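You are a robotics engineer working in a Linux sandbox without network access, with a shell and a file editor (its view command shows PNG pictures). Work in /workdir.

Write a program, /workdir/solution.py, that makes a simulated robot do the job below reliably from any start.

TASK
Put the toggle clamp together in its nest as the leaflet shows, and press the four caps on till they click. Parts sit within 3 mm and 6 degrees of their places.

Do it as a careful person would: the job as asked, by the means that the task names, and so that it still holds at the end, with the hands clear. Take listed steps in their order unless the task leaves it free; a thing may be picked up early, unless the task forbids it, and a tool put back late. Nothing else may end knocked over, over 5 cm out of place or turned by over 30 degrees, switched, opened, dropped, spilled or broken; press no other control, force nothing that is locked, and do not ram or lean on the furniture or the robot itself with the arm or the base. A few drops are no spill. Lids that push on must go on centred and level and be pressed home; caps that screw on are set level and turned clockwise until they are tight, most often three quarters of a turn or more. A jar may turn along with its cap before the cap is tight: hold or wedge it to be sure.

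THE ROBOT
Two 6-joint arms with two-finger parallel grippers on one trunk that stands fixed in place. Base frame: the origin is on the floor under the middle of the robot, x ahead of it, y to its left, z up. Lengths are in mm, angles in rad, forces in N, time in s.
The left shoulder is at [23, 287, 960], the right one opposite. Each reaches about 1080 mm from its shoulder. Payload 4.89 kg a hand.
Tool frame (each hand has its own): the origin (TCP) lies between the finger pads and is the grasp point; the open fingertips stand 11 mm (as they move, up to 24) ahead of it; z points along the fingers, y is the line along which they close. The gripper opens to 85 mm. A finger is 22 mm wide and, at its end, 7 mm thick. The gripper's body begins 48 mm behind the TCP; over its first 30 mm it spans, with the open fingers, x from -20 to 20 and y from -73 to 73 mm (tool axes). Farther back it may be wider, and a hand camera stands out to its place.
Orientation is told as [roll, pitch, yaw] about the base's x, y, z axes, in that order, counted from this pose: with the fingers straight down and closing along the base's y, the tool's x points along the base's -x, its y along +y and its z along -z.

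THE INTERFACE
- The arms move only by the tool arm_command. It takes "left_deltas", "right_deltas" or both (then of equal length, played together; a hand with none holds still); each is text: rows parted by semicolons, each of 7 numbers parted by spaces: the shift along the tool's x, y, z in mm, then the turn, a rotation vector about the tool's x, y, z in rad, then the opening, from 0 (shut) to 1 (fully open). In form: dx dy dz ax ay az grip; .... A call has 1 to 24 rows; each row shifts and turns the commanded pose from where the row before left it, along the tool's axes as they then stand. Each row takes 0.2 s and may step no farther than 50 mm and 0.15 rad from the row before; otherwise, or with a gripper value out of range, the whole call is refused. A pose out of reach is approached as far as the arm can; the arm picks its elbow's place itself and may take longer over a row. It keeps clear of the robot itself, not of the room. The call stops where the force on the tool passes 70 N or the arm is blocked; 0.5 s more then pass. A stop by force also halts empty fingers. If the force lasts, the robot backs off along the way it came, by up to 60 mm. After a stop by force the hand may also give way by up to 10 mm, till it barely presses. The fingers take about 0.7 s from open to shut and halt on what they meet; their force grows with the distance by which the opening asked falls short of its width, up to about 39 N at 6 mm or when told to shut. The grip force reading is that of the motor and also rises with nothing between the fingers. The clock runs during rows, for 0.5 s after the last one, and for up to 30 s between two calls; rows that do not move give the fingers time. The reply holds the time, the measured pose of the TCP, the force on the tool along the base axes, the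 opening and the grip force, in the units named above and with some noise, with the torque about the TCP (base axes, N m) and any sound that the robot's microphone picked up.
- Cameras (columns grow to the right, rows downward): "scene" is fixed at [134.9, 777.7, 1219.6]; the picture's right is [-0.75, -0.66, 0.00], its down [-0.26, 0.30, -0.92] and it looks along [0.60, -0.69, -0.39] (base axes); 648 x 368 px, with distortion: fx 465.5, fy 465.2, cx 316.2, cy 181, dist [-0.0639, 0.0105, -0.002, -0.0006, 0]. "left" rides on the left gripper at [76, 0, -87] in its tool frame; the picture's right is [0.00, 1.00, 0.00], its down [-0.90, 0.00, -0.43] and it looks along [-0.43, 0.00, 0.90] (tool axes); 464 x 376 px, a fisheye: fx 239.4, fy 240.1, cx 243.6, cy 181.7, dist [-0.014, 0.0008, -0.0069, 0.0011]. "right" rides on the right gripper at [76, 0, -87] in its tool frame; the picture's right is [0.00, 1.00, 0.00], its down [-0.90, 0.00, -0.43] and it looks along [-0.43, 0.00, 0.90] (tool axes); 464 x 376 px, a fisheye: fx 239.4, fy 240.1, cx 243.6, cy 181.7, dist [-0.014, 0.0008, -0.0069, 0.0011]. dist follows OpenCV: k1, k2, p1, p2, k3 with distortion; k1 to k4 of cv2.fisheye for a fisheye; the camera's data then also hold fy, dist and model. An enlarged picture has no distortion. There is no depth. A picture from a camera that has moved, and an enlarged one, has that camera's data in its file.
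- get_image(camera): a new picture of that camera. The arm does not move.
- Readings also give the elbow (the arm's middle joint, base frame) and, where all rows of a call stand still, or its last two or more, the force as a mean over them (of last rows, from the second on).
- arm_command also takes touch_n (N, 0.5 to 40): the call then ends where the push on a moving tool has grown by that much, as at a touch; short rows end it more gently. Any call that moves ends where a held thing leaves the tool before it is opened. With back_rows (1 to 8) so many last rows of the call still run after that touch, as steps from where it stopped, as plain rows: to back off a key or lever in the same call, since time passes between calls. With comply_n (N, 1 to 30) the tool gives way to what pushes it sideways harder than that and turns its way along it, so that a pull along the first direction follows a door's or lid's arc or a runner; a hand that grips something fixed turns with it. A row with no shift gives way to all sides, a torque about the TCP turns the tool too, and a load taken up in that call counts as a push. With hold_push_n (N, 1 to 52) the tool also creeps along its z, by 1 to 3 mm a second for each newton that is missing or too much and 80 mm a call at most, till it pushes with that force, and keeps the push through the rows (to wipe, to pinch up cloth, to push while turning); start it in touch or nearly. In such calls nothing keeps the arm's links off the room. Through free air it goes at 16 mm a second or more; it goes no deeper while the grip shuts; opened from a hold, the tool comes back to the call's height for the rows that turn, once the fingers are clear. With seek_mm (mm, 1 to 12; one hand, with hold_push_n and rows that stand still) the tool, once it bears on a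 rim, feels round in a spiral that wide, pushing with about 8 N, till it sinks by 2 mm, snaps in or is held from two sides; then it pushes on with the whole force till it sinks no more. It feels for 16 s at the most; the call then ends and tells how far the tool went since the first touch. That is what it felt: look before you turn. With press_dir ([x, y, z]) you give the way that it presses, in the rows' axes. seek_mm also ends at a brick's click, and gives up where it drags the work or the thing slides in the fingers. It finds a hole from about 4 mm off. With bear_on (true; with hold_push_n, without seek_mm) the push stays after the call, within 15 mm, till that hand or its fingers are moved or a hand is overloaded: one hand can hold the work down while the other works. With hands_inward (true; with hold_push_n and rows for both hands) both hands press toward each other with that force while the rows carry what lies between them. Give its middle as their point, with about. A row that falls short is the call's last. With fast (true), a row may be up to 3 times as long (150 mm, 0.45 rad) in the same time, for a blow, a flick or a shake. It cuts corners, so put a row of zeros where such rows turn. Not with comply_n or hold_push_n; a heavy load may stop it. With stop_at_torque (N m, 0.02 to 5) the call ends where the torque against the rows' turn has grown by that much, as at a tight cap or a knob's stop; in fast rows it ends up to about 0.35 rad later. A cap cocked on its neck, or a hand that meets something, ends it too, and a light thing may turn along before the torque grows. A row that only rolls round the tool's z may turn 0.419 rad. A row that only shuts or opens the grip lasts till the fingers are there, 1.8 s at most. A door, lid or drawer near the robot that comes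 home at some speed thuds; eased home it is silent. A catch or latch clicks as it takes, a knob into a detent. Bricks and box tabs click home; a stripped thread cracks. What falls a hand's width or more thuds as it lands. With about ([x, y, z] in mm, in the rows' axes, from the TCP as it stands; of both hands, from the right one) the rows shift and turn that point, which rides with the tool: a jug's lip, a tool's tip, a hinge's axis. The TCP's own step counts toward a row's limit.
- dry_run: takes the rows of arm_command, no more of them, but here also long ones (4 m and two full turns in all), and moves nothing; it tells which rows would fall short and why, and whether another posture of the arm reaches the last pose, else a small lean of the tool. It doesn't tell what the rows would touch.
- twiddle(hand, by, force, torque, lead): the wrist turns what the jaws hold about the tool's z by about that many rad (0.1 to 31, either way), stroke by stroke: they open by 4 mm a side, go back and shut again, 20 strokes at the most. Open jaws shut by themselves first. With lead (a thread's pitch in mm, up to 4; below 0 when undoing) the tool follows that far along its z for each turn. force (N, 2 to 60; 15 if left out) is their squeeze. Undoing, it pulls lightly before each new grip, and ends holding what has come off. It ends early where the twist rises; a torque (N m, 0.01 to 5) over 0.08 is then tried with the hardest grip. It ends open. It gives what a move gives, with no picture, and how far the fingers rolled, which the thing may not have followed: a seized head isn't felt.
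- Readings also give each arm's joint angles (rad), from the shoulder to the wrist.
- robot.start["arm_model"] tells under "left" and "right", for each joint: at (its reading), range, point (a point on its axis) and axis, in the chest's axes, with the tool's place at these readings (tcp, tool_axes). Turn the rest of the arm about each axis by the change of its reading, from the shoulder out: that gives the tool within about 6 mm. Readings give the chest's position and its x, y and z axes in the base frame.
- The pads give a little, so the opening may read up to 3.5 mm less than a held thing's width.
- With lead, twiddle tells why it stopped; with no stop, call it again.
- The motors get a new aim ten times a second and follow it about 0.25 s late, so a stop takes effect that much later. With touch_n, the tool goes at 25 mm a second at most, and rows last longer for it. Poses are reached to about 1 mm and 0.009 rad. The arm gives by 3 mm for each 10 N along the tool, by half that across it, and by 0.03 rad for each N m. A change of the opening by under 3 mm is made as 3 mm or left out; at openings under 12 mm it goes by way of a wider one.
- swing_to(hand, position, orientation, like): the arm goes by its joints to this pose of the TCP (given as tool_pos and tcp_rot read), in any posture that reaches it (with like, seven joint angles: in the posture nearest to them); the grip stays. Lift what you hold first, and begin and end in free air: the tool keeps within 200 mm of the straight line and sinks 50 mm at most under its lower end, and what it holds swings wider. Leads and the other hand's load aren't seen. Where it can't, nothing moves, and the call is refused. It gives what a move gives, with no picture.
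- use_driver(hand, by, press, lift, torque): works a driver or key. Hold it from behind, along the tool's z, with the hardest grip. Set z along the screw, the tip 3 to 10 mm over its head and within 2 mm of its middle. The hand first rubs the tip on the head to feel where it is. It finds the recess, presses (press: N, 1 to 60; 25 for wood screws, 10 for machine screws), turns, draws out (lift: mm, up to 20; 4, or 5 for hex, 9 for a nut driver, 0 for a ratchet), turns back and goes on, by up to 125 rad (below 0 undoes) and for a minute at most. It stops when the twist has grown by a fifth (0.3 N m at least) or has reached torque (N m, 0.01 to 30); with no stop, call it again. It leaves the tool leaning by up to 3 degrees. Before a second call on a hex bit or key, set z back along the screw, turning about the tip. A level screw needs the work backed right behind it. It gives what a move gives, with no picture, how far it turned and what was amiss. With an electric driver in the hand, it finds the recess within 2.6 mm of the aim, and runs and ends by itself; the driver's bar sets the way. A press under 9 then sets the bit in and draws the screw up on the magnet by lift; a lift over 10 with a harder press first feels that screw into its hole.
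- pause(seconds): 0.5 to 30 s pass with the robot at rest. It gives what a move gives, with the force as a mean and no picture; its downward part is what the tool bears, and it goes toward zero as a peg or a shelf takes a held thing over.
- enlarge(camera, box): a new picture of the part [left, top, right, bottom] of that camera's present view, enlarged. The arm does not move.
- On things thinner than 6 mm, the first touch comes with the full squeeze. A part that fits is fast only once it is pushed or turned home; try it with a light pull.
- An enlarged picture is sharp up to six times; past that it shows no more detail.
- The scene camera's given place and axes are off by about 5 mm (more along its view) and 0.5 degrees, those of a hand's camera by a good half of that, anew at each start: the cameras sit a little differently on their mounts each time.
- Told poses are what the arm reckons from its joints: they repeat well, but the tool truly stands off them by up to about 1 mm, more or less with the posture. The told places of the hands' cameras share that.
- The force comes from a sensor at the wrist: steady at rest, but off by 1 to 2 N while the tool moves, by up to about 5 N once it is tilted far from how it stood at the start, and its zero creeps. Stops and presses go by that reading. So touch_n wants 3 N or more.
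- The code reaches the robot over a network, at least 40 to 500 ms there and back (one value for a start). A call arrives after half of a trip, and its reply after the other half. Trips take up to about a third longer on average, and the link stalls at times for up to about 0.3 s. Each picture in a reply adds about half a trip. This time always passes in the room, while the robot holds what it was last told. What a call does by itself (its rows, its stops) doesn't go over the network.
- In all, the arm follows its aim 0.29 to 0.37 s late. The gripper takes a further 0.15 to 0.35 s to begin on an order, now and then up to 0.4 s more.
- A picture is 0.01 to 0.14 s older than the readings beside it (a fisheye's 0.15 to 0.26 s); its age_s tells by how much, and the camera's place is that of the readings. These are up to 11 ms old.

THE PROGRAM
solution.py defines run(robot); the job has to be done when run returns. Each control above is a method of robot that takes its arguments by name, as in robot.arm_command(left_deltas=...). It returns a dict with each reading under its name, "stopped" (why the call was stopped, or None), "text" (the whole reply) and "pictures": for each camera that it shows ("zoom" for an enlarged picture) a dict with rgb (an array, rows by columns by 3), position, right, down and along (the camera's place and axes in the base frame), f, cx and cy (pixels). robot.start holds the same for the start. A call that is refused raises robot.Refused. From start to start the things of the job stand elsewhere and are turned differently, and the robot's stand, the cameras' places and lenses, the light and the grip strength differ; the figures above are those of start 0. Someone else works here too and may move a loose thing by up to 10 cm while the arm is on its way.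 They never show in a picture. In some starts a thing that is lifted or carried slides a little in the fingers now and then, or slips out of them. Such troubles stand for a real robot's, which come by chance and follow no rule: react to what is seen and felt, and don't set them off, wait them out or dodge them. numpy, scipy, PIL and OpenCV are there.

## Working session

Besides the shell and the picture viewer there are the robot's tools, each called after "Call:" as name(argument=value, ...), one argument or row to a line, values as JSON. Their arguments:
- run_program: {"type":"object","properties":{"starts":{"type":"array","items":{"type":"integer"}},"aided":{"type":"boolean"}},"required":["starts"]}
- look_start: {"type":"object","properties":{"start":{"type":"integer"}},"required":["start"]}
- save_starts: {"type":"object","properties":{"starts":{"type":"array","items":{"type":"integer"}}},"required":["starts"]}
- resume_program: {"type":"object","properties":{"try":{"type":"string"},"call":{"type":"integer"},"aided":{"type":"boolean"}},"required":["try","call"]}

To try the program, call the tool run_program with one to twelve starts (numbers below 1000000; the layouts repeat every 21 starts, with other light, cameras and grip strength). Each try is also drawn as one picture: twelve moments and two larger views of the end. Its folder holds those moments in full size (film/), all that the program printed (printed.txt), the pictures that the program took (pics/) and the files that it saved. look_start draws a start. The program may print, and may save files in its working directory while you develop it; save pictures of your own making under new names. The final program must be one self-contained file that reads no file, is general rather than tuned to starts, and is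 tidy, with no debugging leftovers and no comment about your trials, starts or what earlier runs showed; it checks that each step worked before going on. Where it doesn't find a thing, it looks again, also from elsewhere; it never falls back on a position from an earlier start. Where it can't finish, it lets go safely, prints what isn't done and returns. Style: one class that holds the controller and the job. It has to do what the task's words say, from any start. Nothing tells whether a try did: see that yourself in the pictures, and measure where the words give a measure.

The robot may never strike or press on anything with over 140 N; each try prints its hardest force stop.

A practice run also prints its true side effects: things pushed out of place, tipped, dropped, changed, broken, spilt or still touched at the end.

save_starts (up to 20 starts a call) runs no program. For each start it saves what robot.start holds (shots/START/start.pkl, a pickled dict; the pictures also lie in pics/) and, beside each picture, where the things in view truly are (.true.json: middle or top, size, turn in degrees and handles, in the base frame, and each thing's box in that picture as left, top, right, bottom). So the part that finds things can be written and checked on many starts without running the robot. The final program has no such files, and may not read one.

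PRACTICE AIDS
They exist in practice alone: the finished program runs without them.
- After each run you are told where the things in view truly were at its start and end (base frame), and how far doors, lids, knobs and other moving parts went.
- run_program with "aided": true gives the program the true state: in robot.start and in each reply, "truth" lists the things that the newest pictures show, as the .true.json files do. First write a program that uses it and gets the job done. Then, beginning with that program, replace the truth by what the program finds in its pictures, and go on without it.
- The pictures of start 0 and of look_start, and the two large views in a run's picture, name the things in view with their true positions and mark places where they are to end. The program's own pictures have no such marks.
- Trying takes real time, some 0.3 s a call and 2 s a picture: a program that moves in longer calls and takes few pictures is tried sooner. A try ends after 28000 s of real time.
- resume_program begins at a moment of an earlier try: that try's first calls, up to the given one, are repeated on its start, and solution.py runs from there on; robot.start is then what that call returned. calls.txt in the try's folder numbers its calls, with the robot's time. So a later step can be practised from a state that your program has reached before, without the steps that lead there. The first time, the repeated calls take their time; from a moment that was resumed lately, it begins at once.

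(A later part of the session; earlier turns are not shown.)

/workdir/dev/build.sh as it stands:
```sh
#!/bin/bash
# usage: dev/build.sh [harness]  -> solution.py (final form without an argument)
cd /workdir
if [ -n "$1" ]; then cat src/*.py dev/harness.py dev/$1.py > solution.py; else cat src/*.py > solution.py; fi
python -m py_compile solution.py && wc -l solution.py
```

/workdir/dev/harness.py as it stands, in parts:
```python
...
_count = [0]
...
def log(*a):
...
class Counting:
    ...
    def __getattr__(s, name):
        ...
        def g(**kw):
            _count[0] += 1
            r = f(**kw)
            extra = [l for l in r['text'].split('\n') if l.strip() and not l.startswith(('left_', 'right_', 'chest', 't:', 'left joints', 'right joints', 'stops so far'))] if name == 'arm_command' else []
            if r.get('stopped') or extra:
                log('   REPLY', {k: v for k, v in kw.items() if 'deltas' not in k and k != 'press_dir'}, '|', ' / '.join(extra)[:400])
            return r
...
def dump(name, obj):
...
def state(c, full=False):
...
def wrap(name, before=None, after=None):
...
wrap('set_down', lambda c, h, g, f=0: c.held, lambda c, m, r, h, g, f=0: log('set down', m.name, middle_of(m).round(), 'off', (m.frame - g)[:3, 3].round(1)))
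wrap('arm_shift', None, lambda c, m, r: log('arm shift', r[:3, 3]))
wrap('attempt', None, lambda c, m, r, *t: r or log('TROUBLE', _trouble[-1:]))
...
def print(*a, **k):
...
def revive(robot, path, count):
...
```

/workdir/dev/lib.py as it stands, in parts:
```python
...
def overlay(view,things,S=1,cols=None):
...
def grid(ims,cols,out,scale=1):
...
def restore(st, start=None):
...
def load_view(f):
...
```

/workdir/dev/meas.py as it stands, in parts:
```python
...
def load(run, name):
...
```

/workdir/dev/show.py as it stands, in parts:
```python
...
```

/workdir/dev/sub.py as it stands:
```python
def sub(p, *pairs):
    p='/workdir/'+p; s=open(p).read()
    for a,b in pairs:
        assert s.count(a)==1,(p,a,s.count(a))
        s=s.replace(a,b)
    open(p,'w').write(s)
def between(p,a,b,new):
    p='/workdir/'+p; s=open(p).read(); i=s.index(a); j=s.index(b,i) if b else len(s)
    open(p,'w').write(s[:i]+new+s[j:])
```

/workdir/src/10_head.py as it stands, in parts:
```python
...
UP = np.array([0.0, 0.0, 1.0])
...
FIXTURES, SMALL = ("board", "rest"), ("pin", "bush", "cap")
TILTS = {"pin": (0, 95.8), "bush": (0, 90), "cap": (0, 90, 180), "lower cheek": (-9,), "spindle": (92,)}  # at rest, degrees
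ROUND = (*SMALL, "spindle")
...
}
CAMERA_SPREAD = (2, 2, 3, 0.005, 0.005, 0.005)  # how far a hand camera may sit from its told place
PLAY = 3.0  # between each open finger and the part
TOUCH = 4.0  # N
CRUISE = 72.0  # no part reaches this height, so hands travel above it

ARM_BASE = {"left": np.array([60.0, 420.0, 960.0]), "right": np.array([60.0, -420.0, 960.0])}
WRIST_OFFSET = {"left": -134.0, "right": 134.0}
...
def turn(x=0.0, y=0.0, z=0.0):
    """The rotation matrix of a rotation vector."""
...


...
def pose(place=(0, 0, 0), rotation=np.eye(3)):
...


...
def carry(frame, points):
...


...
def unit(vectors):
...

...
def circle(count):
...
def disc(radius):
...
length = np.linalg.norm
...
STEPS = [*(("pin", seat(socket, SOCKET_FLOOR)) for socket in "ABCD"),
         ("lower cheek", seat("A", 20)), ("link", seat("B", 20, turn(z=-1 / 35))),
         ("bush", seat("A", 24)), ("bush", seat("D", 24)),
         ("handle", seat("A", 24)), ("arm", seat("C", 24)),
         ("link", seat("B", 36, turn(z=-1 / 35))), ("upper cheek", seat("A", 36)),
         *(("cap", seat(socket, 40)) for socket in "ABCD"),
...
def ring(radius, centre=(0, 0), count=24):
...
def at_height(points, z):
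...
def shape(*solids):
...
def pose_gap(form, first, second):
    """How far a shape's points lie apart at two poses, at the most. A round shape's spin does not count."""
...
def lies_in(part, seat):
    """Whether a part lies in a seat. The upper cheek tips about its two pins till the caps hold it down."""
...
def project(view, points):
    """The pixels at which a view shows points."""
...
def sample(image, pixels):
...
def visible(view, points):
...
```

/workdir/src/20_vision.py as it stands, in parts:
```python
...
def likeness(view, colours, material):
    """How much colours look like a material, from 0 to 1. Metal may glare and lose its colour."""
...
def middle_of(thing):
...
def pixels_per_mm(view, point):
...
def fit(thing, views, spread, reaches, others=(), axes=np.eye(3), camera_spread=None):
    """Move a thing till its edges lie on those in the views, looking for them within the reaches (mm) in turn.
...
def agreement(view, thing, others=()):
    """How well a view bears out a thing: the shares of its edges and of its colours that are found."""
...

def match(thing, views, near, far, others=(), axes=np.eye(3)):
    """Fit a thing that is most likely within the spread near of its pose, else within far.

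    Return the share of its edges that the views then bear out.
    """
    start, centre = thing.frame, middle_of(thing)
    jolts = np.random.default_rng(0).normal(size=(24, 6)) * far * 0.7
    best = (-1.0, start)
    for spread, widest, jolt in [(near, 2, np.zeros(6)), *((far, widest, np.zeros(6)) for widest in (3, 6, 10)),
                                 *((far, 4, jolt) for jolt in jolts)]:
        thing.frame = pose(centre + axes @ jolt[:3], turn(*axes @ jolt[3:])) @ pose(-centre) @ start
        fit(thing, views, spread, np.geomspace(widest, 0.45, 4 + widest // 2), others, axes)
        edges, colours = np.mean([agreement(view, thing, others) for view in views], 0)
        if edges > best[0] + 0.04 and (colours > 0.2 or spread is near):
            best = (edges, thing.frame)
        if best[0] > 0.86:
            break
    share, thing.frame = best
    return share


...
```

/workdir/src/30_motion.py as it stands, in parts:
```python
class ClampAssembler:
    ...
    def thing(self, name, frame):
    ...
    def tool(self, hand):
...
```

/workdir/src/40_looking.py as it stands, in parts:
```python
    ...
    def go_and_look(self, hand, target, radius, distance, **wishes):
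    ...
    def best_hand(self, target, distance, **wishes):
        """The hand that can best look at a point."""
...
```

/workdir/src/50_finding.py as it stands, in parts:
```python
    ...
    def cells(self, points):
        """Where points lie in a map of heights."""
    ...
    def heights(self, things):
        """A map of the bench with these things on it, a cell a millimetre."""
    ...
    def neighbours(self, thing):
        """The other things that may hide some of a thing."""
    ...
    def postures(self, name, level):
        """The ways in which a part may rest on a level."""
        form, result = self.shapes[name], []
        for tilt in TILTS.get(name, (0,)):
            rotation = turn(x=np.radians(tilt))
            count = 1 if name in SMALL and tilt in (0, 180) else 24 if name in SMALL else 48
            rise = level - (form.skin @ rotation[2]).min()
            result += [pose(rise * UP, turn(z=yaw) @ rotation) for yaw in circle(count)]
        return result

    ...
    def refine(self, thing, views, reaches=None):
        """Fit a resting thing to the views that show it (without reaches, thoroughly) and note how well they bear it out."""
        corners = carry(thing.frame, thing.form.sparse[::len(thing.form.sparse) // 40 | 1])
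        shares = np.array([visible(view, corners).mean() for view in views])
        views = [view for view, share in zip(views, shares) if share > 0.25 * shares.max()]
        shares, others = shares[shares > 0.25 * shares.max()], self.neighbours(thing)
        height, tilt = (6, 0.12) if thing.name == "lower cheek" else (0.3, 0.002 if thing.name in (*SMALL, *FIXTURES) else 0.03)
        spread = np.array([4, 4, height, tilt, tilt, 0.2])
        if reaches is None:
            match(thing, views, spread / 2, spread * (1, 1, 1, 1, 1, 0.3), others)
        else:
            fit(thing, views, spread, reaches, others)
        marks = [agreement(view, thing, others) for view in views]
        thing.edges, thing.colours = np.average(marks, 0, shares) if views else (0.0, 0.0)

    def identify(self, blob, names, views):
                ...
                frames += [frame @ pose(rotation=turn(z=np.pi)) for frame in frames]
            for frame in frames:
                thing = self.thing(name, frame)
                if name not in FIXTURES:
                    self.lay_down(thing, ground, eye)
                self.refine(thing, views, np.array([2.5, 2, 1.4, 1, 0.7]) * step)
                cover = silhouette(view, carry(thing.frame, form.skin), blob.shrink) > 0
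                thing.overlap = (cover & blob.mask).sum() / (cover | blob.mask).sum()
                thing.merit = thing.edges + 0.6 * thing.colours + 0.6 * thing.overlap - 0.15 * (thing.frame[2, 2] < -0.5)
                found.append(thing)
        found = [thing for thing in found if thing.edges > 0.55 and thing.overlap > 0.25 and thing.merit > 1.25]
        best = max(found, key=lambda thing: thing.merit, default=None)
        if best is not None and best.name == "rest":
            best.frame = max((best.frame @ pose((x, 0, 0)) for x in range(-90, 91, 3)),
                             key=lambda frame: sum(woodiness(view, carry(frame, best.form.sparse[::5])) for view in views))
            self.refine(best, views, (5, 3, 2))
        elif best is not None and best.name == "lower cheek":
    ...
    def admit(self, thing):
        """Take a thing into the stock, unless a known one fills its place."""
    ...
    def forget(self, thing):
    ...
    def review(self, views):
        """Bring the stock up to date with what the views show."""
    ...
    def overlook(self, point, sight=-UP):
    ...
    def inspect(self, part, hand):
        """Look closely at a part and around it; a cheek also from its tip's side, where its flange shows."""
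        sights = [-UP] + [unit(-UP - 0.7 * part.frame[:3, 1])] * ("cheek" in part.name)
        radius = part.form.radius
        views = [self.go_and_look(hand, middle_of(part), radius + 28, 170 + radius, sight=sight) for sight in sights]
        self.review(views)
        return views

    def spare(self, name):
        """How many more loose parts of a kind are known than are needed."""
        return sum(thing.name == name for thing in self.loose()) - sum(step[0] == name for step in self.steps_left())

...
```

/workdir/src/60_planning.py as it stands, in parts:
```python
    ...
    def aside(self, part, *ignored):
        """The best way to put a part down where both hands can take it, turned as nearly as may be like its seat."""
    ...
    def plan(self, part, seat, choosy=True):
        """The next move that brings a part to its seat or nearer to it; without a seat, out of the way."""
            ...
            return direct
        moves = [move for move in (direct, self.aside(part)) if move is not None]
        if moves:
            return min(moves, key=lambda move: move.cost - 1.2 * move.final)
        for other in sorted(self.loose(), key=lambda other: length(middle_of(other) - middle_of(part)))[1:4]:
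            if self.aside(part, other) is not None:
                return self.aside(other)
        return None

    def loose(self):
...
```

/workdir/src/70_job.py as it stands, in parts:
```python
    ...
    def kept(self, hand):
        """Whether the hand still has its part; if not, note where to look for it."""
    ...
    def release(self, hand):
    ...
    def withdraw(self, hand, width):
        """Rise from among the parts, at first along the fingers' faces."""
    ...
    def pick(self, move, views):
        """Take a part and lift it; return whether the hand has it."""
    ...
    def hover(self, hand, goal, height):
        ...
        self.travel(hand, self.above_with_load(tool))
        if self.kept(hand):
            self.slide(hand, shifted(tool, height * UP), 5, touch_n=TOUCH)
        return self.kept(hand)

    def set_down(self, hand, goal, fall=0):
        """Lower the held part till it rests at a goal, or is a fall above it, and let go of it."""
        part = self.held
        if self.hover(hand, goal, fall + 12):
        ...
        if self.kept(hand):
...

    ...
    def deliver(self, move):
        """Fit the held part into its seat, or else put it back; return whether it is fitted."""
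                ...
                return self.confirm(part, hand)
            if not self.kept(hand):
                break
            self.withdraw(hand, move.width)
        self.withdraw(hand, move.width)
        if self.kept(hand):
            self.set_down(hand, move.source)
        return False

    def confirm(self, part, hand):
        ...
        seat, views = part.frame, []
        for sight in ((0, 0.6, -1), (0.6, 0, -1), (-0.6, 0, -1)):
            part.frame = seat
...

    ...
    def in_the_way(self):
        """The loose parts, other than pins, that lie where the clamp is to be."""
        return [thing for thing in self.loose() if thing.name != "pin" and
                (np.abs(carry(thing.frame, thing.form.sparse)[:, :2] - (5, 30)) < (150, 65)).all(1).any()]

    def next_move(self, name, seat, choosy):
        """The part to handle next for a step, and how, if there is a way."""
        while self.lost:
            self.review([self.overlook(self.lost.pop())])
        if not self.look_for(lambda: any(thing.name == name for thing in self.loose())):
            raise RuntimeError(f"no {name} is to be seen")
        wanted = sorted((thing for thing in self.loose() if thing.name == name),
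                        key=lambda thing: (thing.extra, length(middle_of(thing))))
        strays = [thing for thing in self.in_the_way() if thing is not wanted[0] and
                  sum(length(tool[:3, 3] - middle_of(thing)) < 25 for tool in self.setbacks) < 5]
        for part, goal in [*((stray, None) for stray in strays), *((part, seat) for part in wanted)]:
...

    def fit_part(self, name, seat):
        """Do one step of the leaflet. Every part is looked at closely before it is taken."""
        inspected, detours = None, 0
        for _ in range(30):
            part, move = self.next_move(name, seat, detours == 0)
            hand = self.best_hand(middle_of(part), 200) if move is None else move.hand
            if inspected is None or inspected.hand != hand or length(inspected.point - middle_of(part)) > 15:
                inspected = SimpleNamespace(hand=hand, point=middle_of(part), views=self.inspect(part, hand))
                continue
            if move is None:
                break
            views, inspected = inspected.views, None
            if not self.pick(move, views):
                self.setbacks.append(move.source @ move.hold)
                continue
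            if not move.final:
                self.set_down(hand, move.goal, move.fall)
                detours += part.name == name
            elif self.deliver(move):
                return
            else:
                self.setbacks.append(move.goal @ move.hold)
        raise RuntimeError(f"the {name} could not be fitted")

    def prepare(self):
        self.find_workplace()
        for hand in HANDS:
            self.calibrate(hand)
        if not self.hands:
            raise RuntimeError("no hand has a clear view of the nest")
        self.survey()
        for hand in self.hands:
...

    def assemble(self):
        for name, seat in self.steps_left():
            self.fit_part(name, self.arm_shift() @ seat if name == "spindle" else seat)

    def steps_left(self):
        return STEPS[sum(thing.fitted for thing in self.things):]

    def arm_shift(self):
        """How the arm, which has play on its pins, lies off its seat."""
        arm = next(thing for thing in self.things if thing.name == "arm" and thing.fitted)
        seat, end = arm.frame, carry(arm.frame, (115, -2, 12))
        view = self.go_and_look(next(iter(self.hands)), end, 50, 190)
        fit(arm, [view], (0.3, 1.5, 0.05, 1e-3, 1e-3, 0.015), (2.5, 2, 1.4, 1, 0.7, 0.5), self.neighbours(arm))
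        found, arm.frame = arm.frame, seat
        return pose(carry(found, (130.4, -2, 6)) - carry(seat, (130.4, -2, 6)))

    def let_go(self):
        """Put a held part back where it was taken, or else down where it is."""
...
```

View /tmp/m.png

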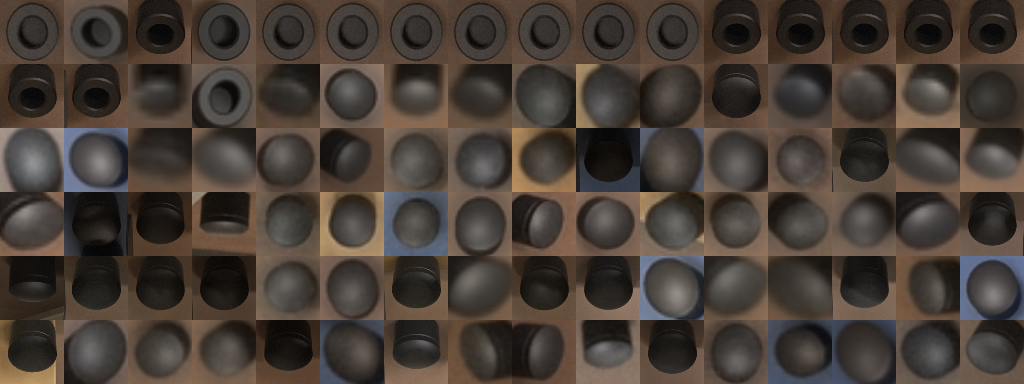

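```bash
cd /workdir; export OMP_NUM_THREADS=1 OPENBLAS_NUM_THREADS=1; cp -r src /tmp/src_bak4; cat > /tmp/e4.py <<'EOF'
exec(open('dev/sub.py').read())
sub('src/10_head.py',
('"cap": (0, 90, 180)','"cap": (0, 90)'),
('''CRUISE = 72.0  # no part reaches this height, so hands travel above it
''','''CRUISE = 72.0  # no part reaches this height, so hands travel above it
TIME_LIMIT = 3000.0  # s
'''))
sub('src/20_vision.py',
('''def match(thing, views,''','''def turn_cap(cap, views):
    """Turn a cap's pose end for end if the views show its dark hole at the other end."""
    shades = []
    for z, out in ((0, -1), (12.8, 1)):
        hole, rim = (carry(cap.frame, at_height(ring(radius), z)) for radius in (3.6, 5.6))
        ratios = [np.median(np.divide(*(sample(view.smooth, project(view, points)[None])[0].mean(1) + 10 for points in (hole, rim))))
                  for view in views if visible(view, rim).all() and pixels_per_mm(view, rim[0]) > 1
                  and out * unit(view.camera[:3, 3] - rim[0]) @ cap.frame[:3, 2] > 0.5]
        shades.append(np.mean(ratios) if ratios else 0.8)
    if shades[1] < shades[0]:
        cap.frame = cap.frame @ pose((0, 0, 13), turn(x=np.pi))


def match(thing, views,'''))
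sub('src/50_finding.py',
('''tilt in (0, 180) else''','''tilt == 0 else'''),
('''            fit(thing, views, spread, reaches, others)
''','''            fit(thing, views, spread, reaches, others)
        if thing.name == "cap":
            turn_cap(thing, views)
'''),
(''' + 0.6 * thing.overlap - 0.15 * (thing.frame[2, 2] < -0.5)''',''' + 0.6 * thing.overlap'''),
('''        """Look closely at a part and around it; a cheek also from its tip's side, where its flange shows."""
        sights = [-UP] + [unit(-UP - 0.7 * part.frame[:3, 1])] * ("cheek" in part.name)
        radius = part.form.radius
        views = [self.go_and_look(hand, middle_of(part), radius + 28, 170 + radius, sight=sight) for sight in sights]
''','''        """Look closely at a part and around it; also at the inside of a cheek's flange and the ends of a lying cap."""
        sides, radius = [0 * UP], part.form.radius
        if "cheek" in part.name:
            sides.append(0.7 * part.frame[:3, 1])
        elif part.name == "cap" and abs(part.frame[2, 2]) < 0.5:
            sides += [part.frame[:3, 2], -part.frame[:3, 2]]
        views = [self.go_and_look(hand, middle_of(part), radius + 28, 170 + radius, sight=-unit(UP + side)) for side in sides]
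'''),
('''    def spare(self, name):''','''    def check_pins(self):
        """See how the pins stand that no plate holds in their sockets as yet: a knock may leave one askew or throw it out."""
        plates = self.heights([thing for thing in self.things if thing.fitted and thing.name != "pin"])
        seats = [seat for name, seat in STEPS if name == "pin" and plates[self.cells(carry(seat, (6, 0, 0)))] < 0]
        if not seats:
            return
        target = np.array([20.0, 35.0, 30.0])
        hand = self.best_hand(target, 200)
        views = [self.go_and_look(hand, target, 75, 200, sight=unit(np.array(sight))) for sight in SLANTS]
        for seat in seats:
            pin = self.thing("pin", seat)
            for other in self.things:
                if other.name == "pin" and length(middle_of(other) - middle_of(pin)) < 20:
                    self.forget(other)
            found = []
            for lean, way in [(0, 0), *product((0.2, 0.4, 0.6), circle(8))]:
                pin.frame = seat @ pose((0, 0, 6 * lean), turn(lean * np.cos(way), lean * np.sin(way)))
                fit(pin, views, (2, 2, 2, 0.1, 0.1, 0.01), (4, 3, 2, 1.4, 1, 0.7), [self.nest])
                found.append((*np.mean([agreement(view, pin, [self.nest]) for view in views], 0), pin.frame))
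            pin.edges, pin.colours, pin.frame = max(found, key=lambda result: result[0] + 0.6 * result[1])
            if pin.edges > 0.55 and pin.colours > 0.3:
                pin.fitted = lies_in(pin, seat)
                pin.frame = seat if pin.fitted else pin.frame
                self.things.append(pin)
        self.review(views)

    def spare(self, name):'''))
sub('src/10_head.py',('''CAMERA_SPREAD =''','''SLANTS = ((0, 0.6, -1), (0.6, 0, -1), (-0.6, 0, -1))  # lines of sight for checking the work
CAMERA_SPREAD ='''))
sub('src/60_planning.py',
('''        moves = [move for move in (direct, self.aside(part)) if move is not None]
        if moves:
            return min(moves, key=lambda move: move.cost - 1.2 * move.final)
        for other in sorted(self.loose(), key=lambda other: length(middle_of(other) - middle_of(part)))[1:4]:
            if self.aside(part, other) is not None:
                return self.aside(other)
        return None
''','''        detour = self.aside(part)
        if detour is not None:
            futile = pose_gap(part.form, detour.goal, detour.source) < 10
            return direct if futile or direct is not None and direct.cost < detour.cost + 1.2 else detour
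        if direct is None:
            for other in sorted(self.loose(), key=lambda other: length(middle_of(other) - middle_of(part)))[1:4]:
                if self.aside(part, other) is not None:
                    return self.aside(other)
        return direct
'''))
sub('src/70_job.py',
('''        """Lower the held part till it rests at a goal, or is a fall above it, and let go of it."""''',
 '''        """Lower the held part till it rests at a goal, or is a fall above it, and let go; return whether it got there."""'''),
('''        if self.kept(hand):
            part.frame = self.tool(hand) @ part.in_hand
            self.things.append(part)
            self.release(hand)
        else:
            self.withdraw(hand, part.width)
''','''        if not self.kept(hand):
            self.withdraw(hand, part.width)
            return False
        part.frame = self.tool(hand) @ part.in_hand
        self.things.append(part)
        self.release(hand)
        return True
'''),
('''for sight in ((0, 0.6, -1), (0.6, 0, -1), (-0.6, 0, -1)):''','''for sight in SLANTS:'''),
('''        """The loose parts, other than pins, that lie where the clamp is to be."""
        return [thing for thing in self.loose() if thing.name != "pin" and
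                (np.abs(''','''        """The loose parts that lie where the clamp is to be."""
        return [thing for thing in self.loose()
                if (np.abs('''),
('''        while self.lost:
            self.review([self.overlook(self.lost.pop())])
        if not self.look_for''','''        if not self.look_for'''),
('''key=lambda thing: (thing.extra, length(middle_of(thing))))''','''key=lambda thing: (thing.extra, length(middle_of(thing) - seat[:3, 3])))'''),
('''if thing is not wanted[0] and
''','''if thing is not wanted[0] and not thing.name == name == "pin" and
'''))
between('src/70_job.py','    def fit_part(','    def prepare(','''    def fit_part(self, name, seat):
        """Work on one step of the leaflet; return whether it is done, or else a mishap has broken it off.

        Every part is looked at closely before it is taken.
        """
        inspected, detours = None, 0
        for _ in range(20):
            part, move = self.next_move(name, seat, detours == 0)
            hand = self.best_hand(middle_of(part), 200) if move is None else move.hand
            if inspected is None or inspected.hand != hand or length(inspected.point - middle_of(part)) > 15:
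                inspected = SimpleNamespace(hand=hand, point=middle_of(part), views=self.inspect(part, hand))
                self.find_lost()
                continue
            if move is None or detours > 3:
                break
            if not self.pick(move, inspected.views):
                self.setbacks.append(move.source @ move.hold)
                return False
            if not (self.deliver(move) if move.final else self.set_down(hand, move.goal, move.fall)):
                self.setbacks.append(move.goal @ move.hold)
                return False
            if move.final:
                return True
            inspected, detours = None, detours + (move.part.name == name)
        raise RuntimeError(f"there is no way to fit the {name}")

    def find_lost(self):
        while self.lost:
            self.review([self.overlook(self.lost.pop())])

''')
between('src/70_job.py','    def assemble(','    def arm_shift(','''    def assemble(self):
        mishaps = 0
        while self.steps_left():
            name, seat = self.steps_left()[0]
            if mishaps > 4 or self.readings["t"] > TIME_LIMIT:
                raise RuntimeError(f"the {name} could not be fitted")
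            mishaps = 0 if self.fit_part(name, self.arm_shift() @ seat if name == "spindle" else seat) else mishaps + 1
            if mishaps:
                self.find_lost()
                self.check_pins()

    def steps_left(self):
        fitted = [thing for thing in self.things if thing.fitted]
        return [(name, seat) for name, seat in STEPS if not any(
            thing.name == name and length(middle_of(thing) - carry(seat, thing.form.middle)) < 6 for thing in fitted)]

''')
EOF
python /tmp/e4.py && dev/build.sh full; cat > /tmp/d4.py <<'EOF'
exec(open('/workdir/dev/lib.py').read())
for calls in ((181,),(181,184),(456,),(163,),(201,)):
    vs=[load_view(f'runs/014_start104/v{n:04d}.pkl') for n in calls]
    c=restore(vs[0][1]); c.lost=[]; it=iter([v for v,_ in vs]*3); c.go_and_look=lambda *a,**k:next(it); c.best_hand=lambda *a,**k:'left'
    c.things=[t for t in c.things if t.name!='lower cheek' or t.fitted]
    t=time.time(); c.review=lambda v:None; c.check_pins()
    print(calls,'%.0fs'%(time.time()-t))
    for p in c.things:
        if p.name=='pin': print('  ',p.fitted,middle_of(p),np.degrees(np.arccos(p.frame[2,2])).round(),getattr(p,'edges',0),getattr(p,'colours',0))
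c=restore(load_view('runs/014_start102/v0380.pkl')[1]); c.lost=[]
v=load_view('runs/014_start102/v0380.pkl')[0]; c.review([v])
p=[t for t in c.loose() if t.name=='cap' and length(middle_of(t)-(214,-74,0))<9][0]; print(p.frame, p.edges,p.colours)
for k in range(3):
    m=c.plan(p,STEPS[14][1],k==0); tl=lambda T:np.degrees(np.arccos(-T[2,2])).round()
    print(m.final,m.hand,m.cost,m.fall,tl(m.source@m.hold),tl(m.goal@m.hold),m.goal[:3,2],m.goal[:3,3]); p.frame=m.goal
    if m.final: break
EOF
python /tmp/d4.py
```

```text
1853 solution.py
(181,) 5s
   False [ 1.06 -2.52 32.1 ] 14.0 0.78237134 0.83341426
   False [ 1.62 31.24 32.01] 12.0 0.86673206 0.80324745
   False [ 3.82 68.32 31.18] 16.0 1.0 0.5502468
   True [50. 66. 31.] 0.0 1.0 0.69947
(181, 184) 4s
   False [ 0.68 -2.38 29.61] 13.0 0.66814333 0.7646716
   False [ 4.4  30.92 34.01] 23.0 0.9442062 0.5813856
   False [ 4.03 67.24 33.65] 16.0 0.98142415 0.6589182
   True [50. 66. 31.] 0.0 0.6666666666666666 0.46634872754414874
(456,) 5s
   True [-1. 33. 31.] 0.0 0.9883721 0.654003
   False [ 4.02 68.78 31.22] 16.0 0.9994828 0.5378291
   True [50. 66. 31.] 0.0 0.6926758 0.4667267
(163,) 3s
   False [-10.48  33.09  31.39] 34.0 1.0 0.99685603
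   True [ 0. 68. 31.] 0.0 1.0 0.5514735
   True [50. 66. 31.] 0.0 0.9963731 0.50941235
(201,) 0s
[[  1.    -0.     0.   214.24]
 [ -0.    -1.     0.   -74.34]
 [  0.    -0.    -1.     5.02]
 [  0.     0.     0.     1.  ]] 1.0 0.8555665016174316
False right 8.103058115637603 3 52.0 38.0 [-0.87  0.5   0.  ] [  49.39 -105.51   -0.  ]
True left 3.444323678362082 0 23.0 68.0 [0. 0. 1.] [ 0. 68. 40.]
```

```bash
cd /workdir; python - <<'EOF'
exec(open('dev/sub.py').read())
sub('src/50_finding.py',
('''                found.append((*np.mean([agreement(view, pin, [self.nest]) for view in views], 0), pin.frame))
            pin.edges, pin.colours, pin.frame = max(found, key=lambda result: result[0] + 0.6 * result[1])
''','''                edges, colours = np.mean([agreement(view, pin, [self.nest]) for view in views], 0)
                found.append((edges + 0.6 * colours + 0.1 * (lean == 0), edges, colours, pin.frame))
            _, pin.edges, pin.colours, pin.frame = max(found, key=lambda result: result[0])
'''))
sub('dev/harness.py',
("            _count[0] += 1\n","            _count[0] += 1\n            if _count[0] > 1000 or time.process_time() - _t0 > 900: raise KeyError('too long')\n"),
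("wrap('arm_shift',","wrap('check_pins', None, lambda c, m, r: log('pins', [(t.fitted, *middle_of(t).round().astype(int).tolist(), round(np.degrees(np.arccos(min(1, t.frame[2, 2])))), round(float(getattr(t, 'edges', 0)), 2)) for t in c.things if t.name == 'pin']))\nwrap('arm_shift',"))
EOF
ls dev; grep -l revive dev/*.py | head -3; tail -n 12 $(grep -l "revive(" dev/*.py | grep -v harness | head -1); sed -n 172,182p runs/014_start104/calls.txt | cut -c1-150
```

```text
base.py
build.sh
calL.npy
calR.npy
collect.py
evalplan.py
evalsurvey.py
ex1.py
ex2.py
full.py
harness.py
lg
lib.py
lst.py
meas.py
mont.py
plan_map.py
raw.py
show.py
sub.py
dev/harness.py
172 455.1 s enlarge
173 459.1 s arm_command
174 461.1 s arm_command
175 462.4 s arm_command
176 464.6 s arm_command
177 467.6 s arm_command
178 469.4 s arm_command
179 474.4 s arm_command
180 478.4 s arm_command
181 478.5 s enlarge
182 488.2 s arm_command
```

```bash
cd /workdir; cat > dev/res.py <<'EOF'
def run(robot):
    st = pickle.load(open('/workdir/runs/014_start104/v0172.pkl', 'rb'))['state']
    c = revive(robot, '/workdir/runs/014_start104/s0163.pkl', 177)
    c.readings = robot.start
    c.things = [SimpleNamespace(form=c.shapes[t['name']], **t) for t in st['things'] if t['name'] != 'lower cheek']
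    c.aim = {h: inverse(c.base[h]) @ c.tool(h) for h in HANDS}
    c.gap['left'] = 0; c.lost = [np.array([13., -2, 0])]
    try:
        c.withdraw('left', 35); c.find_lost(); c.check_pins()
        c.prepare = lambda: None
        c.run()
    except Exception:
        log('CRASH', traceback.format_exc()); print(traceback.format_exc()[-200:])
    log('END')
    dump('final', state(c, True))
EOF
dev/build.sh res
```

```text
1863 solution.py
```

Call:
resume_program(
  try="014_start104",
  call=177,
)

```text
start 104: the program ran to its end; ended at 1600 s after 352 calls; force stops 0; side effects: none; picture: runs/015_start104/film.png
truly, at the start (base frame, mm): pivot pin middle [788.0, -418.0, 766.0], turned -56.0 degrees; pivot pin middle [893.0, -325.0, 766.0], turned -34.0 degrees; pivot pin middle [890.0, -250.0, 758.0], turned 178.0 degrees; pivot pin middle [830.0, -246.0, 758.0], turned -111.0 degrees; lower base cheek middle [909.0, 376.0, 758.0], turned -100.0 degrees; toggle link middle [902.0, -418.0, 760.0], turned -91.0 degrees; bronze bush middle [839.0, -419.0, 754.0], turned 165.0 degrees; upper base cheek middle [888.0, 257.0, 773.0], turned -100.0 degrees; toggle link middle [900.0, -470.0, 760.0], turned -91.0 degrees; clamp arm middle [680.0, 84.0, 746.0], turned 48.0 degrees; clamp handle middle [705.0, -298.0, 749.0], turned 98.0 degrees; clamp spindle middle [774.0, 226.0, 748.0], turned 10.0 degrees; push cap middle [612.0, -301.0, 746.0], turned 174.0 degrees; push cap middle [903.0, -193.0, 748.0], turned 74.0 degrees; push cap middle [647.0, -51.0, 746.0], turned 79.0 degrees; push cap middle [793.0, -493.0, 754.0], turned -54.0 degrees
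truly, at the end (base frame, mm): pivot pin middle [854.0, -80.0, 779.0], turned -34.0 degrees; pivot pin middle [856.0, -34.0, 780.0], turned -12.0 degrees; pivot pin middle [819.0, -34.0, 780.0], turned -170.0 degrees; pivot pin middle [770.0, -36.0, 763.0], turned -81.0 degrees; lower base cheek middle [666.0, -142.0, 742.0], turned -91.0 degrees; toggle link middle [902.0, -418.0, 760.0], turned -91.0 degrees; bronze bush middle [839.0, -419.0, 754.0], turned 165.0 degrees; upper base cheek middle [888.0, 257.0, 773.0], turned -100.0 degrees; toggle link middle [900.0, -470.0, 760.0], turned -91.0 degrees; clamp arm middle [680.0, 84.0, 746.0], turned 48.0 degrees; clamp handle middle [705.0, -298.0, 749.0], turned 98.0 degrees; clamp spindle middle [774.0, 226.0, 748.0], turned 10.0 degrees; push cap middle [612.0, -301.0, 746.0], turned 174.0 degrees; push cap middle [903.0, -193.0, 748.0], turned 74.0 degrees; push cap middle [647.0, -51.0, 746.0], turned 79.0 degrees; push cap middle [793.0, -493.0, 754.0], turned -54.0 degrees
Trouble: the pin could not be fitted.
Trouble: the pin could not be fitted.
Trouble: the pin could not be fitted.
Not done: fit the pin, fit the pin, fit the pin, fit the lower cheek, fit the link, fit the bush, fit the bush, fit the handle, fit the arm, fit the link, fit the upper cheek, fit the cap, fit the cap, fit the cap, fit the cap, fit the spindle.
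```

```bash
cd /workdir; W=210 dev/lg 015_start104 | head -90; ls runs/015_start104/v02*.pkl | tr '\n' ' ' | sed 's/runs.015_start104.//g'
```

```text
181 STOCK - [] + [('lower cheek', -88, 34, 1)]
187 pins [(np.False_, 4, 68, 33, 16, 0.99), (np.True_, 50, 66, 31, 0, 1.0), (np.False_, 0, -11, 33, 41, 0.57), (np.False_, 4, 30, 33, 21, 0.77)]
187 STEP pin [0. 0. 13.]
192 STOCK - [] + [('bush', -238, 57, -1)]
212 MOVE lower cheek left cost 3.2 fall 0 from [-87. 33. 2.] tilts [17, 18]
216 pinpoint [-0.1 -0.2 1.] [-0.9 -0.6 0.2] 0.89 z 12.6
218 reached [0.1 0.2 -4.3]
220 picked 33.9
223 REPLY {'touch_n': 4.0} | stopped in row 23 (left hand): TOUCH; the commanded pose now lies on the row's line, as far along as the tool got
225 set down lower cheek [113. -122. -6.] off [-0. -0.7 -0.3]
231 MOVE pin left final cost 1.0 fall 0 from [0. -11. 33.] tilts [35, 8]
234 PINPOINT FAILED [-0.2 -0. -0.3] [-0. -0. -0.7] 0.66 z 18.9
234 REACH FAILED [4. -0.7 10.1]
235 PICK FAILED 13.7
242 pins [(np.False_, 4, 68, 32, 16, 0.99), (np.True_, 50, 66, 31, 0, 0.99), (np.False_, 1, -11, 33, 40, 0.58), (np.False_, 3, 32, 33, 14, 0.73)]
242 STEP pin [0. 0. 13.]
244 MOVE pin right final cost 0.9 fall 0 from [1. -10. 33.] tilts [32, 8]
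247 pinpoint [-0.2 3.7 -2.] [-1.5 0.9 2.1] 0.74 z 16.5
249 reached [0. 0.1 -1.]
251 picked 8.1
254 in hand [5.1 1. 3.6] [-0.6 3.1 -0.1] 0.84
256 REPLY {'touch_n': 5} | stopped in row 10 (right hand): TOUCH; the commanded pose now lies on the row's line, as far along as the tool got
256 inserted [-0.2 -0.2 2.4] [1.5, 1.0, -0.2]
264 NOT SEATED pin [-0.2 0.4 -0.1] [0.3 0.3 0.] 0.44
266 STOCK - [] + [('cap', 10, -20, 8)]
272 STOCK - [('cap', 10, -20, 8)] + []
272 pins [(np.False_, 5, 31, 33, 23, 0.99), (np.False_, 4, 68, 33, 16, 0.98), (np.True_, 50, 66, 31, 0, 0.98)]
272 STEP pin [0. 0. 13.]
274 STOCK - [] + [('pin', 5, -10, 30)]
279 MOVE pin left final cost 0.5 fall 0 from [5. -10. 31.] tilts [0, 0]
282 PINPOINT FAILED [-1.4 1.4 7.1] [0.3 -4.5 0.7] 0.55 z 19.7
282 REACH FAILED [3.9 -0.5 3.9]
283 PICK FAILED 13.7
290 pins [(np.False_, 4, 31, 33, 24, 0.98), (np.False_, 4, 67, 33, 16, 0.99), (np.True_, 50, 66, 31, 0, 1.0)]
290 STEP pin [0. 0. 13.]
292 STOCK - [] + [('pin', 5, -9, 37)]
294 MOVE pin right final cost 0.6 fall 0 from [5. -9. 37.] tilts [0, 0]
297 PINPOINT FAILED [-0.4 -1.7 2.1] [6.9 -1.9 0.] 0.65 z 21.4
297 REACH FAILED [1.4 3.4 7.8]
298 PICK FAILED 13.7
304 pins [(np.False_, 4, 31, 33, 22, 0.97), (np.False_, 4, 67, 33, 16, 0.97), (np.True_, 50, 66, 31, 0, 0.96), (np.False_, 0, -4, 30, 24, 0.56)]
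304 STEP pin [0. 0. 13.]
307 STOCK - [('pin', 0, -4, 30)] + []
312 MOVE pin right final cost 0.9 fall 0 from [4. 31. 33.] tilts [22, 0]
314 REPLY {'touch_n': 4.0} | stopped in row 10 (right hand): TOUCH; the commanded pose now lies on the row's line, as far along as the tool got
314 REACH FAILED [3.3 0.6 25.1]
315 PICK FAILED 13.7
321 pins [(np.False_, 4, 67, 33, 16, 0.98), (np.True_, 50, 66, 31, 0, 1.0), (np.False_, 5, 32, 33, 24, 0.75)]
321 TROUBLE ['Traceback (most recent call last):\n File "solution.py", line 1744, in attempt\n task()\n ~~~~^^\n File "solution.py", line 1707, in assemble\n raise RuntimeError(f"the {name} could not be fitted"
344 STOCK - [('bush', -238, 57, -1)] + []
344 surveyed [('board', 369, 58, 1), ('arm', -115, -108, -3), ('handle', 268, -84, 1), ('link', 388, 113, 11), ('cap', 164, 114, 0), ('cap', 463, 4, 6), ('bush', 262, 304, -2), ('rest', -347, 107, 4), ('link', 
344 STEP pin [0. 0. 13.]
347 STOCK - [] + [('pin', 5, -9, 37)]
349 STOCK - [('upper cheek', -287, 98, 25)] + [('lower cheek', -287, 98, 12)]
351 MOVE pin left final cost 0.7 fall 0 from [4. -9. 37.] tilts [0, 0]
354 PINPOINT FAILED [-1.1 -1.4 4.3] [5.3 -4.6 1.1] 0.67 z 23.6
354 REACH FAILED [2.1 3.3 6.6]
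355 PICK FAILED 13.7
361 pins [(np.False_, 5, 31, 33, 22, 0.99), (np.False_, 4, 67, 33, 16, 0.98), (np.True_, 50, 66, 31, 0, 1.0)]
361 STEP pin [0. 0. 13.]
363 STOCK - [] + [('pin', 5, -10, 37)]
367 MOVE pin right final cost 0.8 fall 0 from [4. -9. 37.] tilts [0, 0]
370 PINPOINT FAILED [0.7 2.1 2.8] [-6.1 3.7 3.8] 0.65 z 22.1
370 REACH FAILED [-1.7 -3.6 6.7]
371 PICK FAILED 13.7
377 pins [(np.False_, 4, 67, 32, 16, 0.97), (np.True_, 50, 66, 31, 0, 0.99), (np.False_, 3, 31, 33, 14, 0.74)]
377 STEP pin [0. 0. 13.]
380 STOCK - [] + [('pin', 5, -10, 37)]
382 MOVE pin left final cost 0.8 fall 0 from [5. -10. 37.] tilts [0, 0]
386 PINPOINT FAILED [-1.5 -0.6 3.5] [4.7 -6.7 3.1] 0.65 z 22.8
386 REACH FAILED [3.1 1.9 6.1]
387 PICK FAILED 13.7
393 pins [(np.False_, 5, 31, 33, 22, 0.95), (np.False_, 4, 67, 33, 16, 0.94), (np.True_, 50, 66, 31, 0, 0.99)]
393 STEP pin [0. 0. 13.]
395 STOCK - [] + [('pin', 5, -10, 37)]
397 MOVE pin left final cost 0.9 fall 0 from [5. -10. 37.] tilts [0, 0]
400 PINPOINT FAILED [-1.7 -0.8 2.7] [6.5 -5.3 3.] 0.74 z 22.1
400 REACH FAILED [3. 2.5 7.2]
401 PICK FAILED 13.7
408 pins [(np.False_, 4, 31, 33, 21, 0.86), (np.False_, 4, 68, 33, 16, 0.94), (np.True_, 50, 66, 31, 0, 0.94)]
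408 STEP pin [0. 0. 13.]
410 STOCK - [] + [('pin', 5, -9, 37)]
412 MOVE pin right final cost 0.9 fall 0 from [5. -9. 37.] tilts [0, 0]
416 PINPOINT FAILED [-1.6 0.5 4.8] [0. -4.9 0.7] 0.64 z 24.0
416 REACH FAILED [3.5 -0.7 5.5]
417 PICK FAILED 13.7
423 pins [(np.False_, 5, 31, 32, 22, 0.98), (np.False_, 4, 67, 33, 16, 0.97), (np.True_, 50, 66, 31, 0, 0.98)]
423 TROUBLE ['Traceback (most recent call last):\n File "solution.py", line 1744, in attempt\n task()\n ~~~~^^\n File "solution.py", line 1707, in assemble\n raise RuntimeError(f"the {name} could not be fitted"
447 STOCK - [('lower cheek', -287, 98, 12)] + [('upper cheek', -287, 98, 26)]
447 surveyed [('board', 369, 58, 1), ('arm', -115, -108, -3), ('handle', 268, -84, 1), ('link', 388, 113, 11), ('cap', 165, 115, -1), ('cap', 463, 4, 6), ('bush', 262, 304, -2), ('rest', -347, 107, 4), ('link',
v0200.pkl v0202.pkl v0205.pkl v0207.pkl v0210.pkl v0212.pkl v0216.pkl v0228.pkl v0231.pkl v0234.pkl v0238.pkl v0240.pkl v0242.pkl v0244.pkl v0247.pkl v0254.pkl v0260.pkl v0262.pkl v0264.pkl v0266.pkl v0268.pkl v0270.pkl v0272.pkl v0274.pkl v0276.pkl v0279.pkl v0282.pkl v0286.pkl v0288.pkl v0290.pkl v0292.pkl v0294.pkl v0297.pkl 
```

```bash
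cd /workdir; export OMP_NUM_THREADS=1 OPENBLAS_NUM_THREADS=1; python dev/show.py 0.8 4 015_start104:183 015_start104:185 015_start104:187 015_start104:231 015_start104:234 015_start104:247 015_start104:254 015_start104:260 015_start104:268 015_start104:270 015_start104:272 015_start104:279; tail -3 runs/015_start104/log.txt | cut -c1-100; uptime; ps aux --sort=-%cpu | head -4 | cut -c1-150
```

```text
[528 453] pins [(np.False_, 4, 31, 33, 23, 0.92), (np.False_, 4, 68, 33, 16, 0.95), (np.True_, 50, 6
[528 453] TROUBLE ['Traceback (most recent call last):\n  File "solution.py", line 1744, in attempt\
[529 453] END
 18:30:34 up 14:14,  0 users,  load average: 0.45, 0.42, 0.33
USER       PID %CPU %MEM    VSZ   RSS TTY      STAT START   TIME COMMAND
root         1  0.5  0.3  66204 14012 ?        S<Ll 04:16   4:34 /process_api --firecracker-init --addr 0.0.0.0:2024 --max-ws-buffer-size 32768 --bloc
root     13662  0.3  0.0      0     0 ?        I    07:00   2:21 [kdamond.0]
```

View /tmp/m.png

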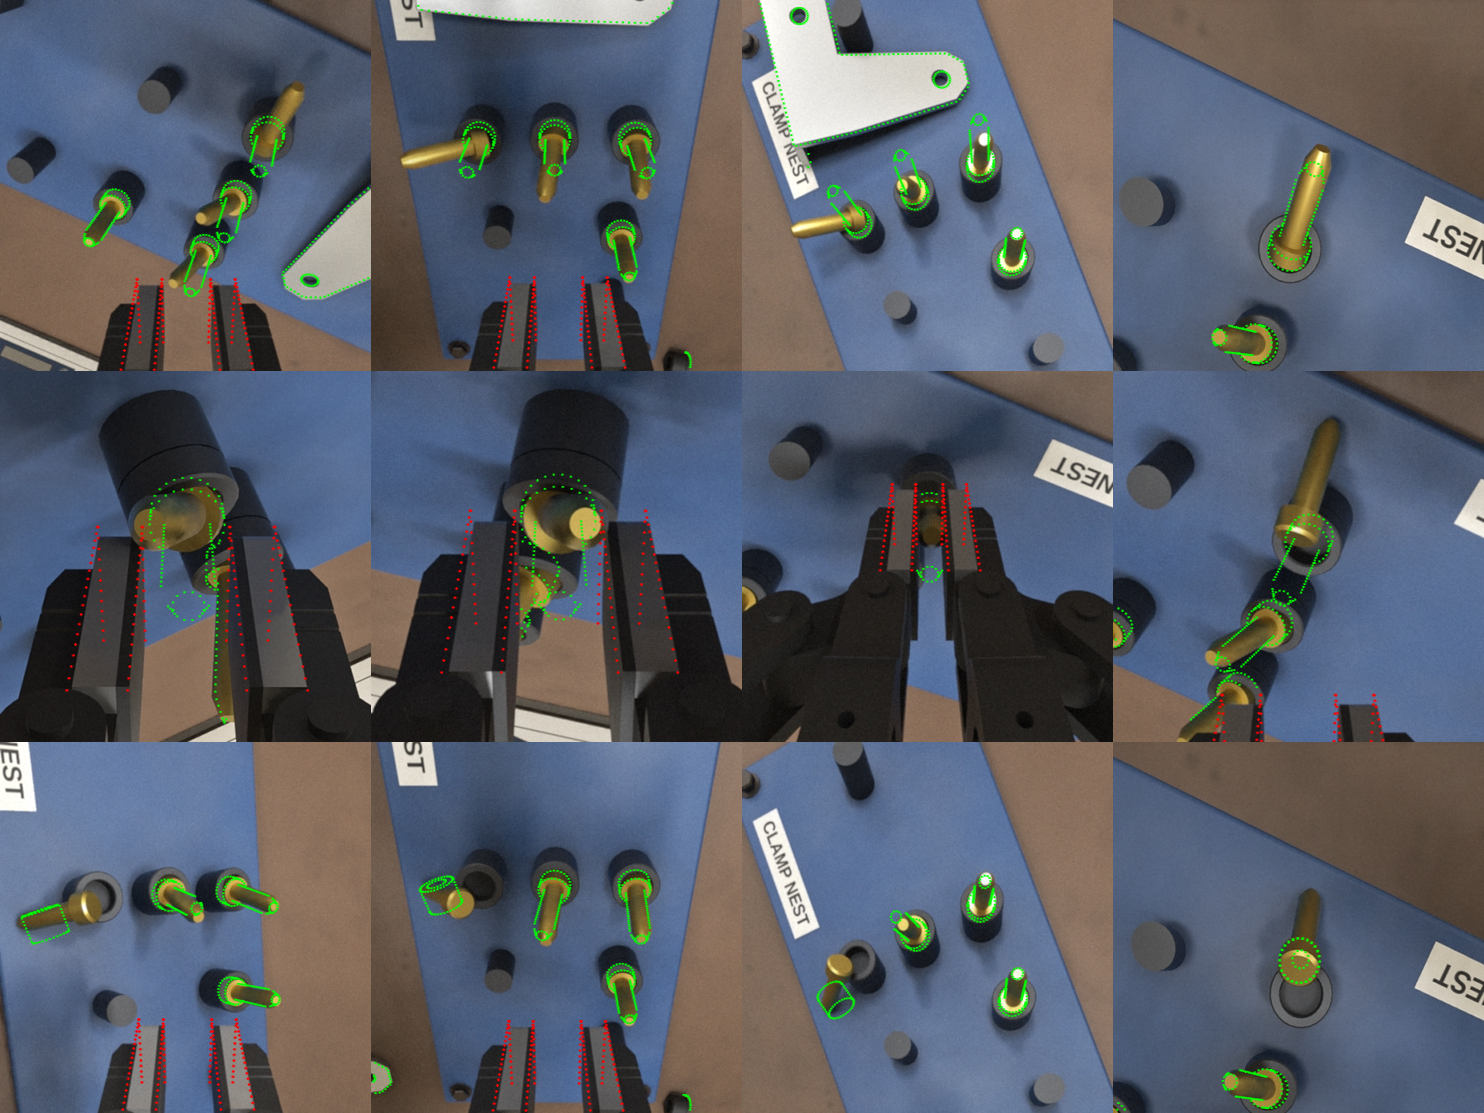

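```bash
cd /workdir; export OMP_NUM_THREADS=1 OPENBLAS_NUM_THREADS=1; cat > /tmp/e5.py <<'EOF'
exec(open('dev/sub.py').read())
between('src/50_finding.py','    def check_pins(','    def spare(','''    def tumbled_pin(self, views):
        """An unknown pin that lies or leans anyhow among the sockets, if the views show brass along one."""
        def brass(points):
            flat = points.reshape(-1, points.shape[-2], 3)
            shades = [sample(np.float32(likeness(view, view.smooth, "brass")), project(view, flat)) for view in views]
            return (np.mean(shades, 0) + np.min(shades, 0)).reshape(points.shape[:-1]) / 2
        known = cv2.dilate(self.heights([thing for thing in self.things if thing.name not in FIXTURES]), disc(2))
        spots = np.mgrid[-40:91:2.5, -38:99:2.5, 4:41:2.5].reshape(3, -1, 15).T
        spots = spots[(brass(spots) > 0.25) & (spots[..., 2] > known[self.cells(spots)])]
        if not len(spots):
            return None
        leans = np.array([turn(z=yaw) @ turn(x=lean) for lean in np.arange(0.1, 1.6, 0.2) for yaw in circle(int(4 + 26 * np.sin(lean)))])
        lines = spots[::len(spots) // 5000 + 1, None, None] + leans[:, None, :, 2] * np.linspace(-16, 16, 7)[:, None]
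        merits = (brass(lines.reshape(len(lines), -1, 3)).reshape(lines.shape[:3]) * (lines[..., 2] > known[self.cells(lines)])).mean(2)
        found = []
        for (spot, lean), flip in product(np.transpose(np.unravel_index(np.argsort(-merits.ravel())[:60:5], merits.shape)), circle(2)):
            pin = self.thing("pin", pose(lines[spot, lean, 3], leans[lean] @ turn(x=flip)) @ pose((0, 0, -18)))
            others = self.neighbours(pin)
            fit(pin, views, (3, 3, 3, 0.2, 0.2, 0.2), (4, 3, 2, 1.4, 1, 0.7), others)
            pin.edges, pin.colours = np.mean([agreement(view, pin, others) for view in views], 0)
            found.append(pin)
        pin = max(found, key=lambda pin: pin.edges + 0.6 * pin.colours)
        return pin if pin.edges > 0.7 and pin.colours > 0.35 else None

    def check_pins(self):
        """See how the pins stand while no plate holds them in their sockets: a knock may leave one askew or throw it out."""
        if any(thing.fitted and thing.name == "link" for thing in self.things):
            return
        target = np.array([20.0, 30.0, 25.0])
        hand = self.best_hand(target, 200)
        views = [self.go_and_look(hand, target, 80, 200, sight=unit(np.array(sight))) for sight in SLANTS]
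        for pin in [thing for thing in self.things if thing.name == "pin" and length(middle_of(thing) - target) < 70]:
            seat = pin.frame
            share = match(pin, views, (0.7, 0.7, 0.7, 0.02, 0.02, 0.02), (2, 2, 2, 0.1, 0.1, 0.1), self.neighbours(pin))
            if not (pin.fitted and share > 0.6 and lies_in(pin, seat)):
                self.forget(pin)
            pin.frame = seat
        for _ in range(4):
            pin = self.tumbled_pin(views)
            if pin is None or not self.admit(pin):
                break
        self.review(views)

''')
EOF
python /tmp/e5.py; cat > /tmp/d5.py <<'EOF'
exec(open('/workdir/dev/lib.py').read())
ims=[]
for calls in ((183,185,187),(238,240,242),(268,270,272),(286,288,290),(317,319,321)):
    vs=[load_view(f'runs/015_start104/v{n:04d}.pkl') for n in calls]
    c=restore(vs[0][1]); c.lost=[]; it=iter([v for v,_ in vs]*3); c.go_and_look=lambda *a,**k:next(it); c.best_hand=lambda *a,**k:'left'
    t=time.time(); c.check_pins()
    print(calls,'%.0fs'%(time.time()-t))
    for p in c.things:
        if length(middle_of(p)-(20,30,25))<80: print('  ',p.name,p.fitted,middle_of(p),np.degrees(np.arccos(p.frame[2,2])).round(),getattr(p,'edges',0),getattr(p,'colours',0))
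    ims+=[overlay(v,[p for p in c.things if length(middle_of(p)-(20,30,25))<80],0.8) for v,_ in vs]
grid(ims[:12],4,'/tmp/m.png')
import resource; print('peak MB', resource.getrusage(resource.RUSAGE_SELF).ru_maxrss//1024)
EOF
python /tmp/d5.py
```

```text
(183, 185, 187) 9s
   pin True [50. 66. 31.] 0.0 0.9947735071182251 0.688500702381134
   pin False [  0.77 -13.1   27.88] 59.0 0.9054528077443441 0.5708165168762207
   pin False [ 4.44 31.16 32.97] 22.0 0.9484709699948629 0.5527864197889963
   pin False [ 4.05 67.52 32.75] 15.0 0.9666617711385092 0.46778592467308044
(238, 240, 242) 6s
   pin True [50. 66. 31.] 0.0 0.99561405 0.4387
   pin False [  0.35 -13.35  27.69] 61.0 0.8868550260861715 0.5771249135335287
   pin False [ 4.62 31.26 32.42] 23.0 0.978040893872579 0.5731845498085022
(268, 270, 272) 5s
   pin True [50. 66. 31.] 0.0 0.9947017 0.4510697
   pin False [ 4.58 31.37 32.82] 23.0 0.9824474056561788 0.5479837656021118
   pin False [  6.24 -17.95  15.25] 140.0 0.8974865078926086 0.43911651770273846
(286, 288, 290) 7s
   pin True [50. 66. 31.] 0.0 0.9832588 0.44747534
   pin False [ 4.41 31.13 32.89] 23.0 0.9829158385594686 0.5593820412953695
   pin False [  6.15 -18.09  15.02] 140.0 0.8710730274518331 0.409008393685023
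(317, 319, 321) 5s
   pin True [50. 66. 31.] 0.0 0.9623707 0.5046285
   pin False [ 4.56 31.13 33.09] 23.0 0.9670867323875427 0.5472332835197449
   pin False [  6.31 -18.08  15.32] 140.0 0.8947502374649048 0.3941528995831807
   pin False [ 4.21 67.44 32.89] 16.0 0.9766702055931091 0.4392298956712087
peak MB 307
```

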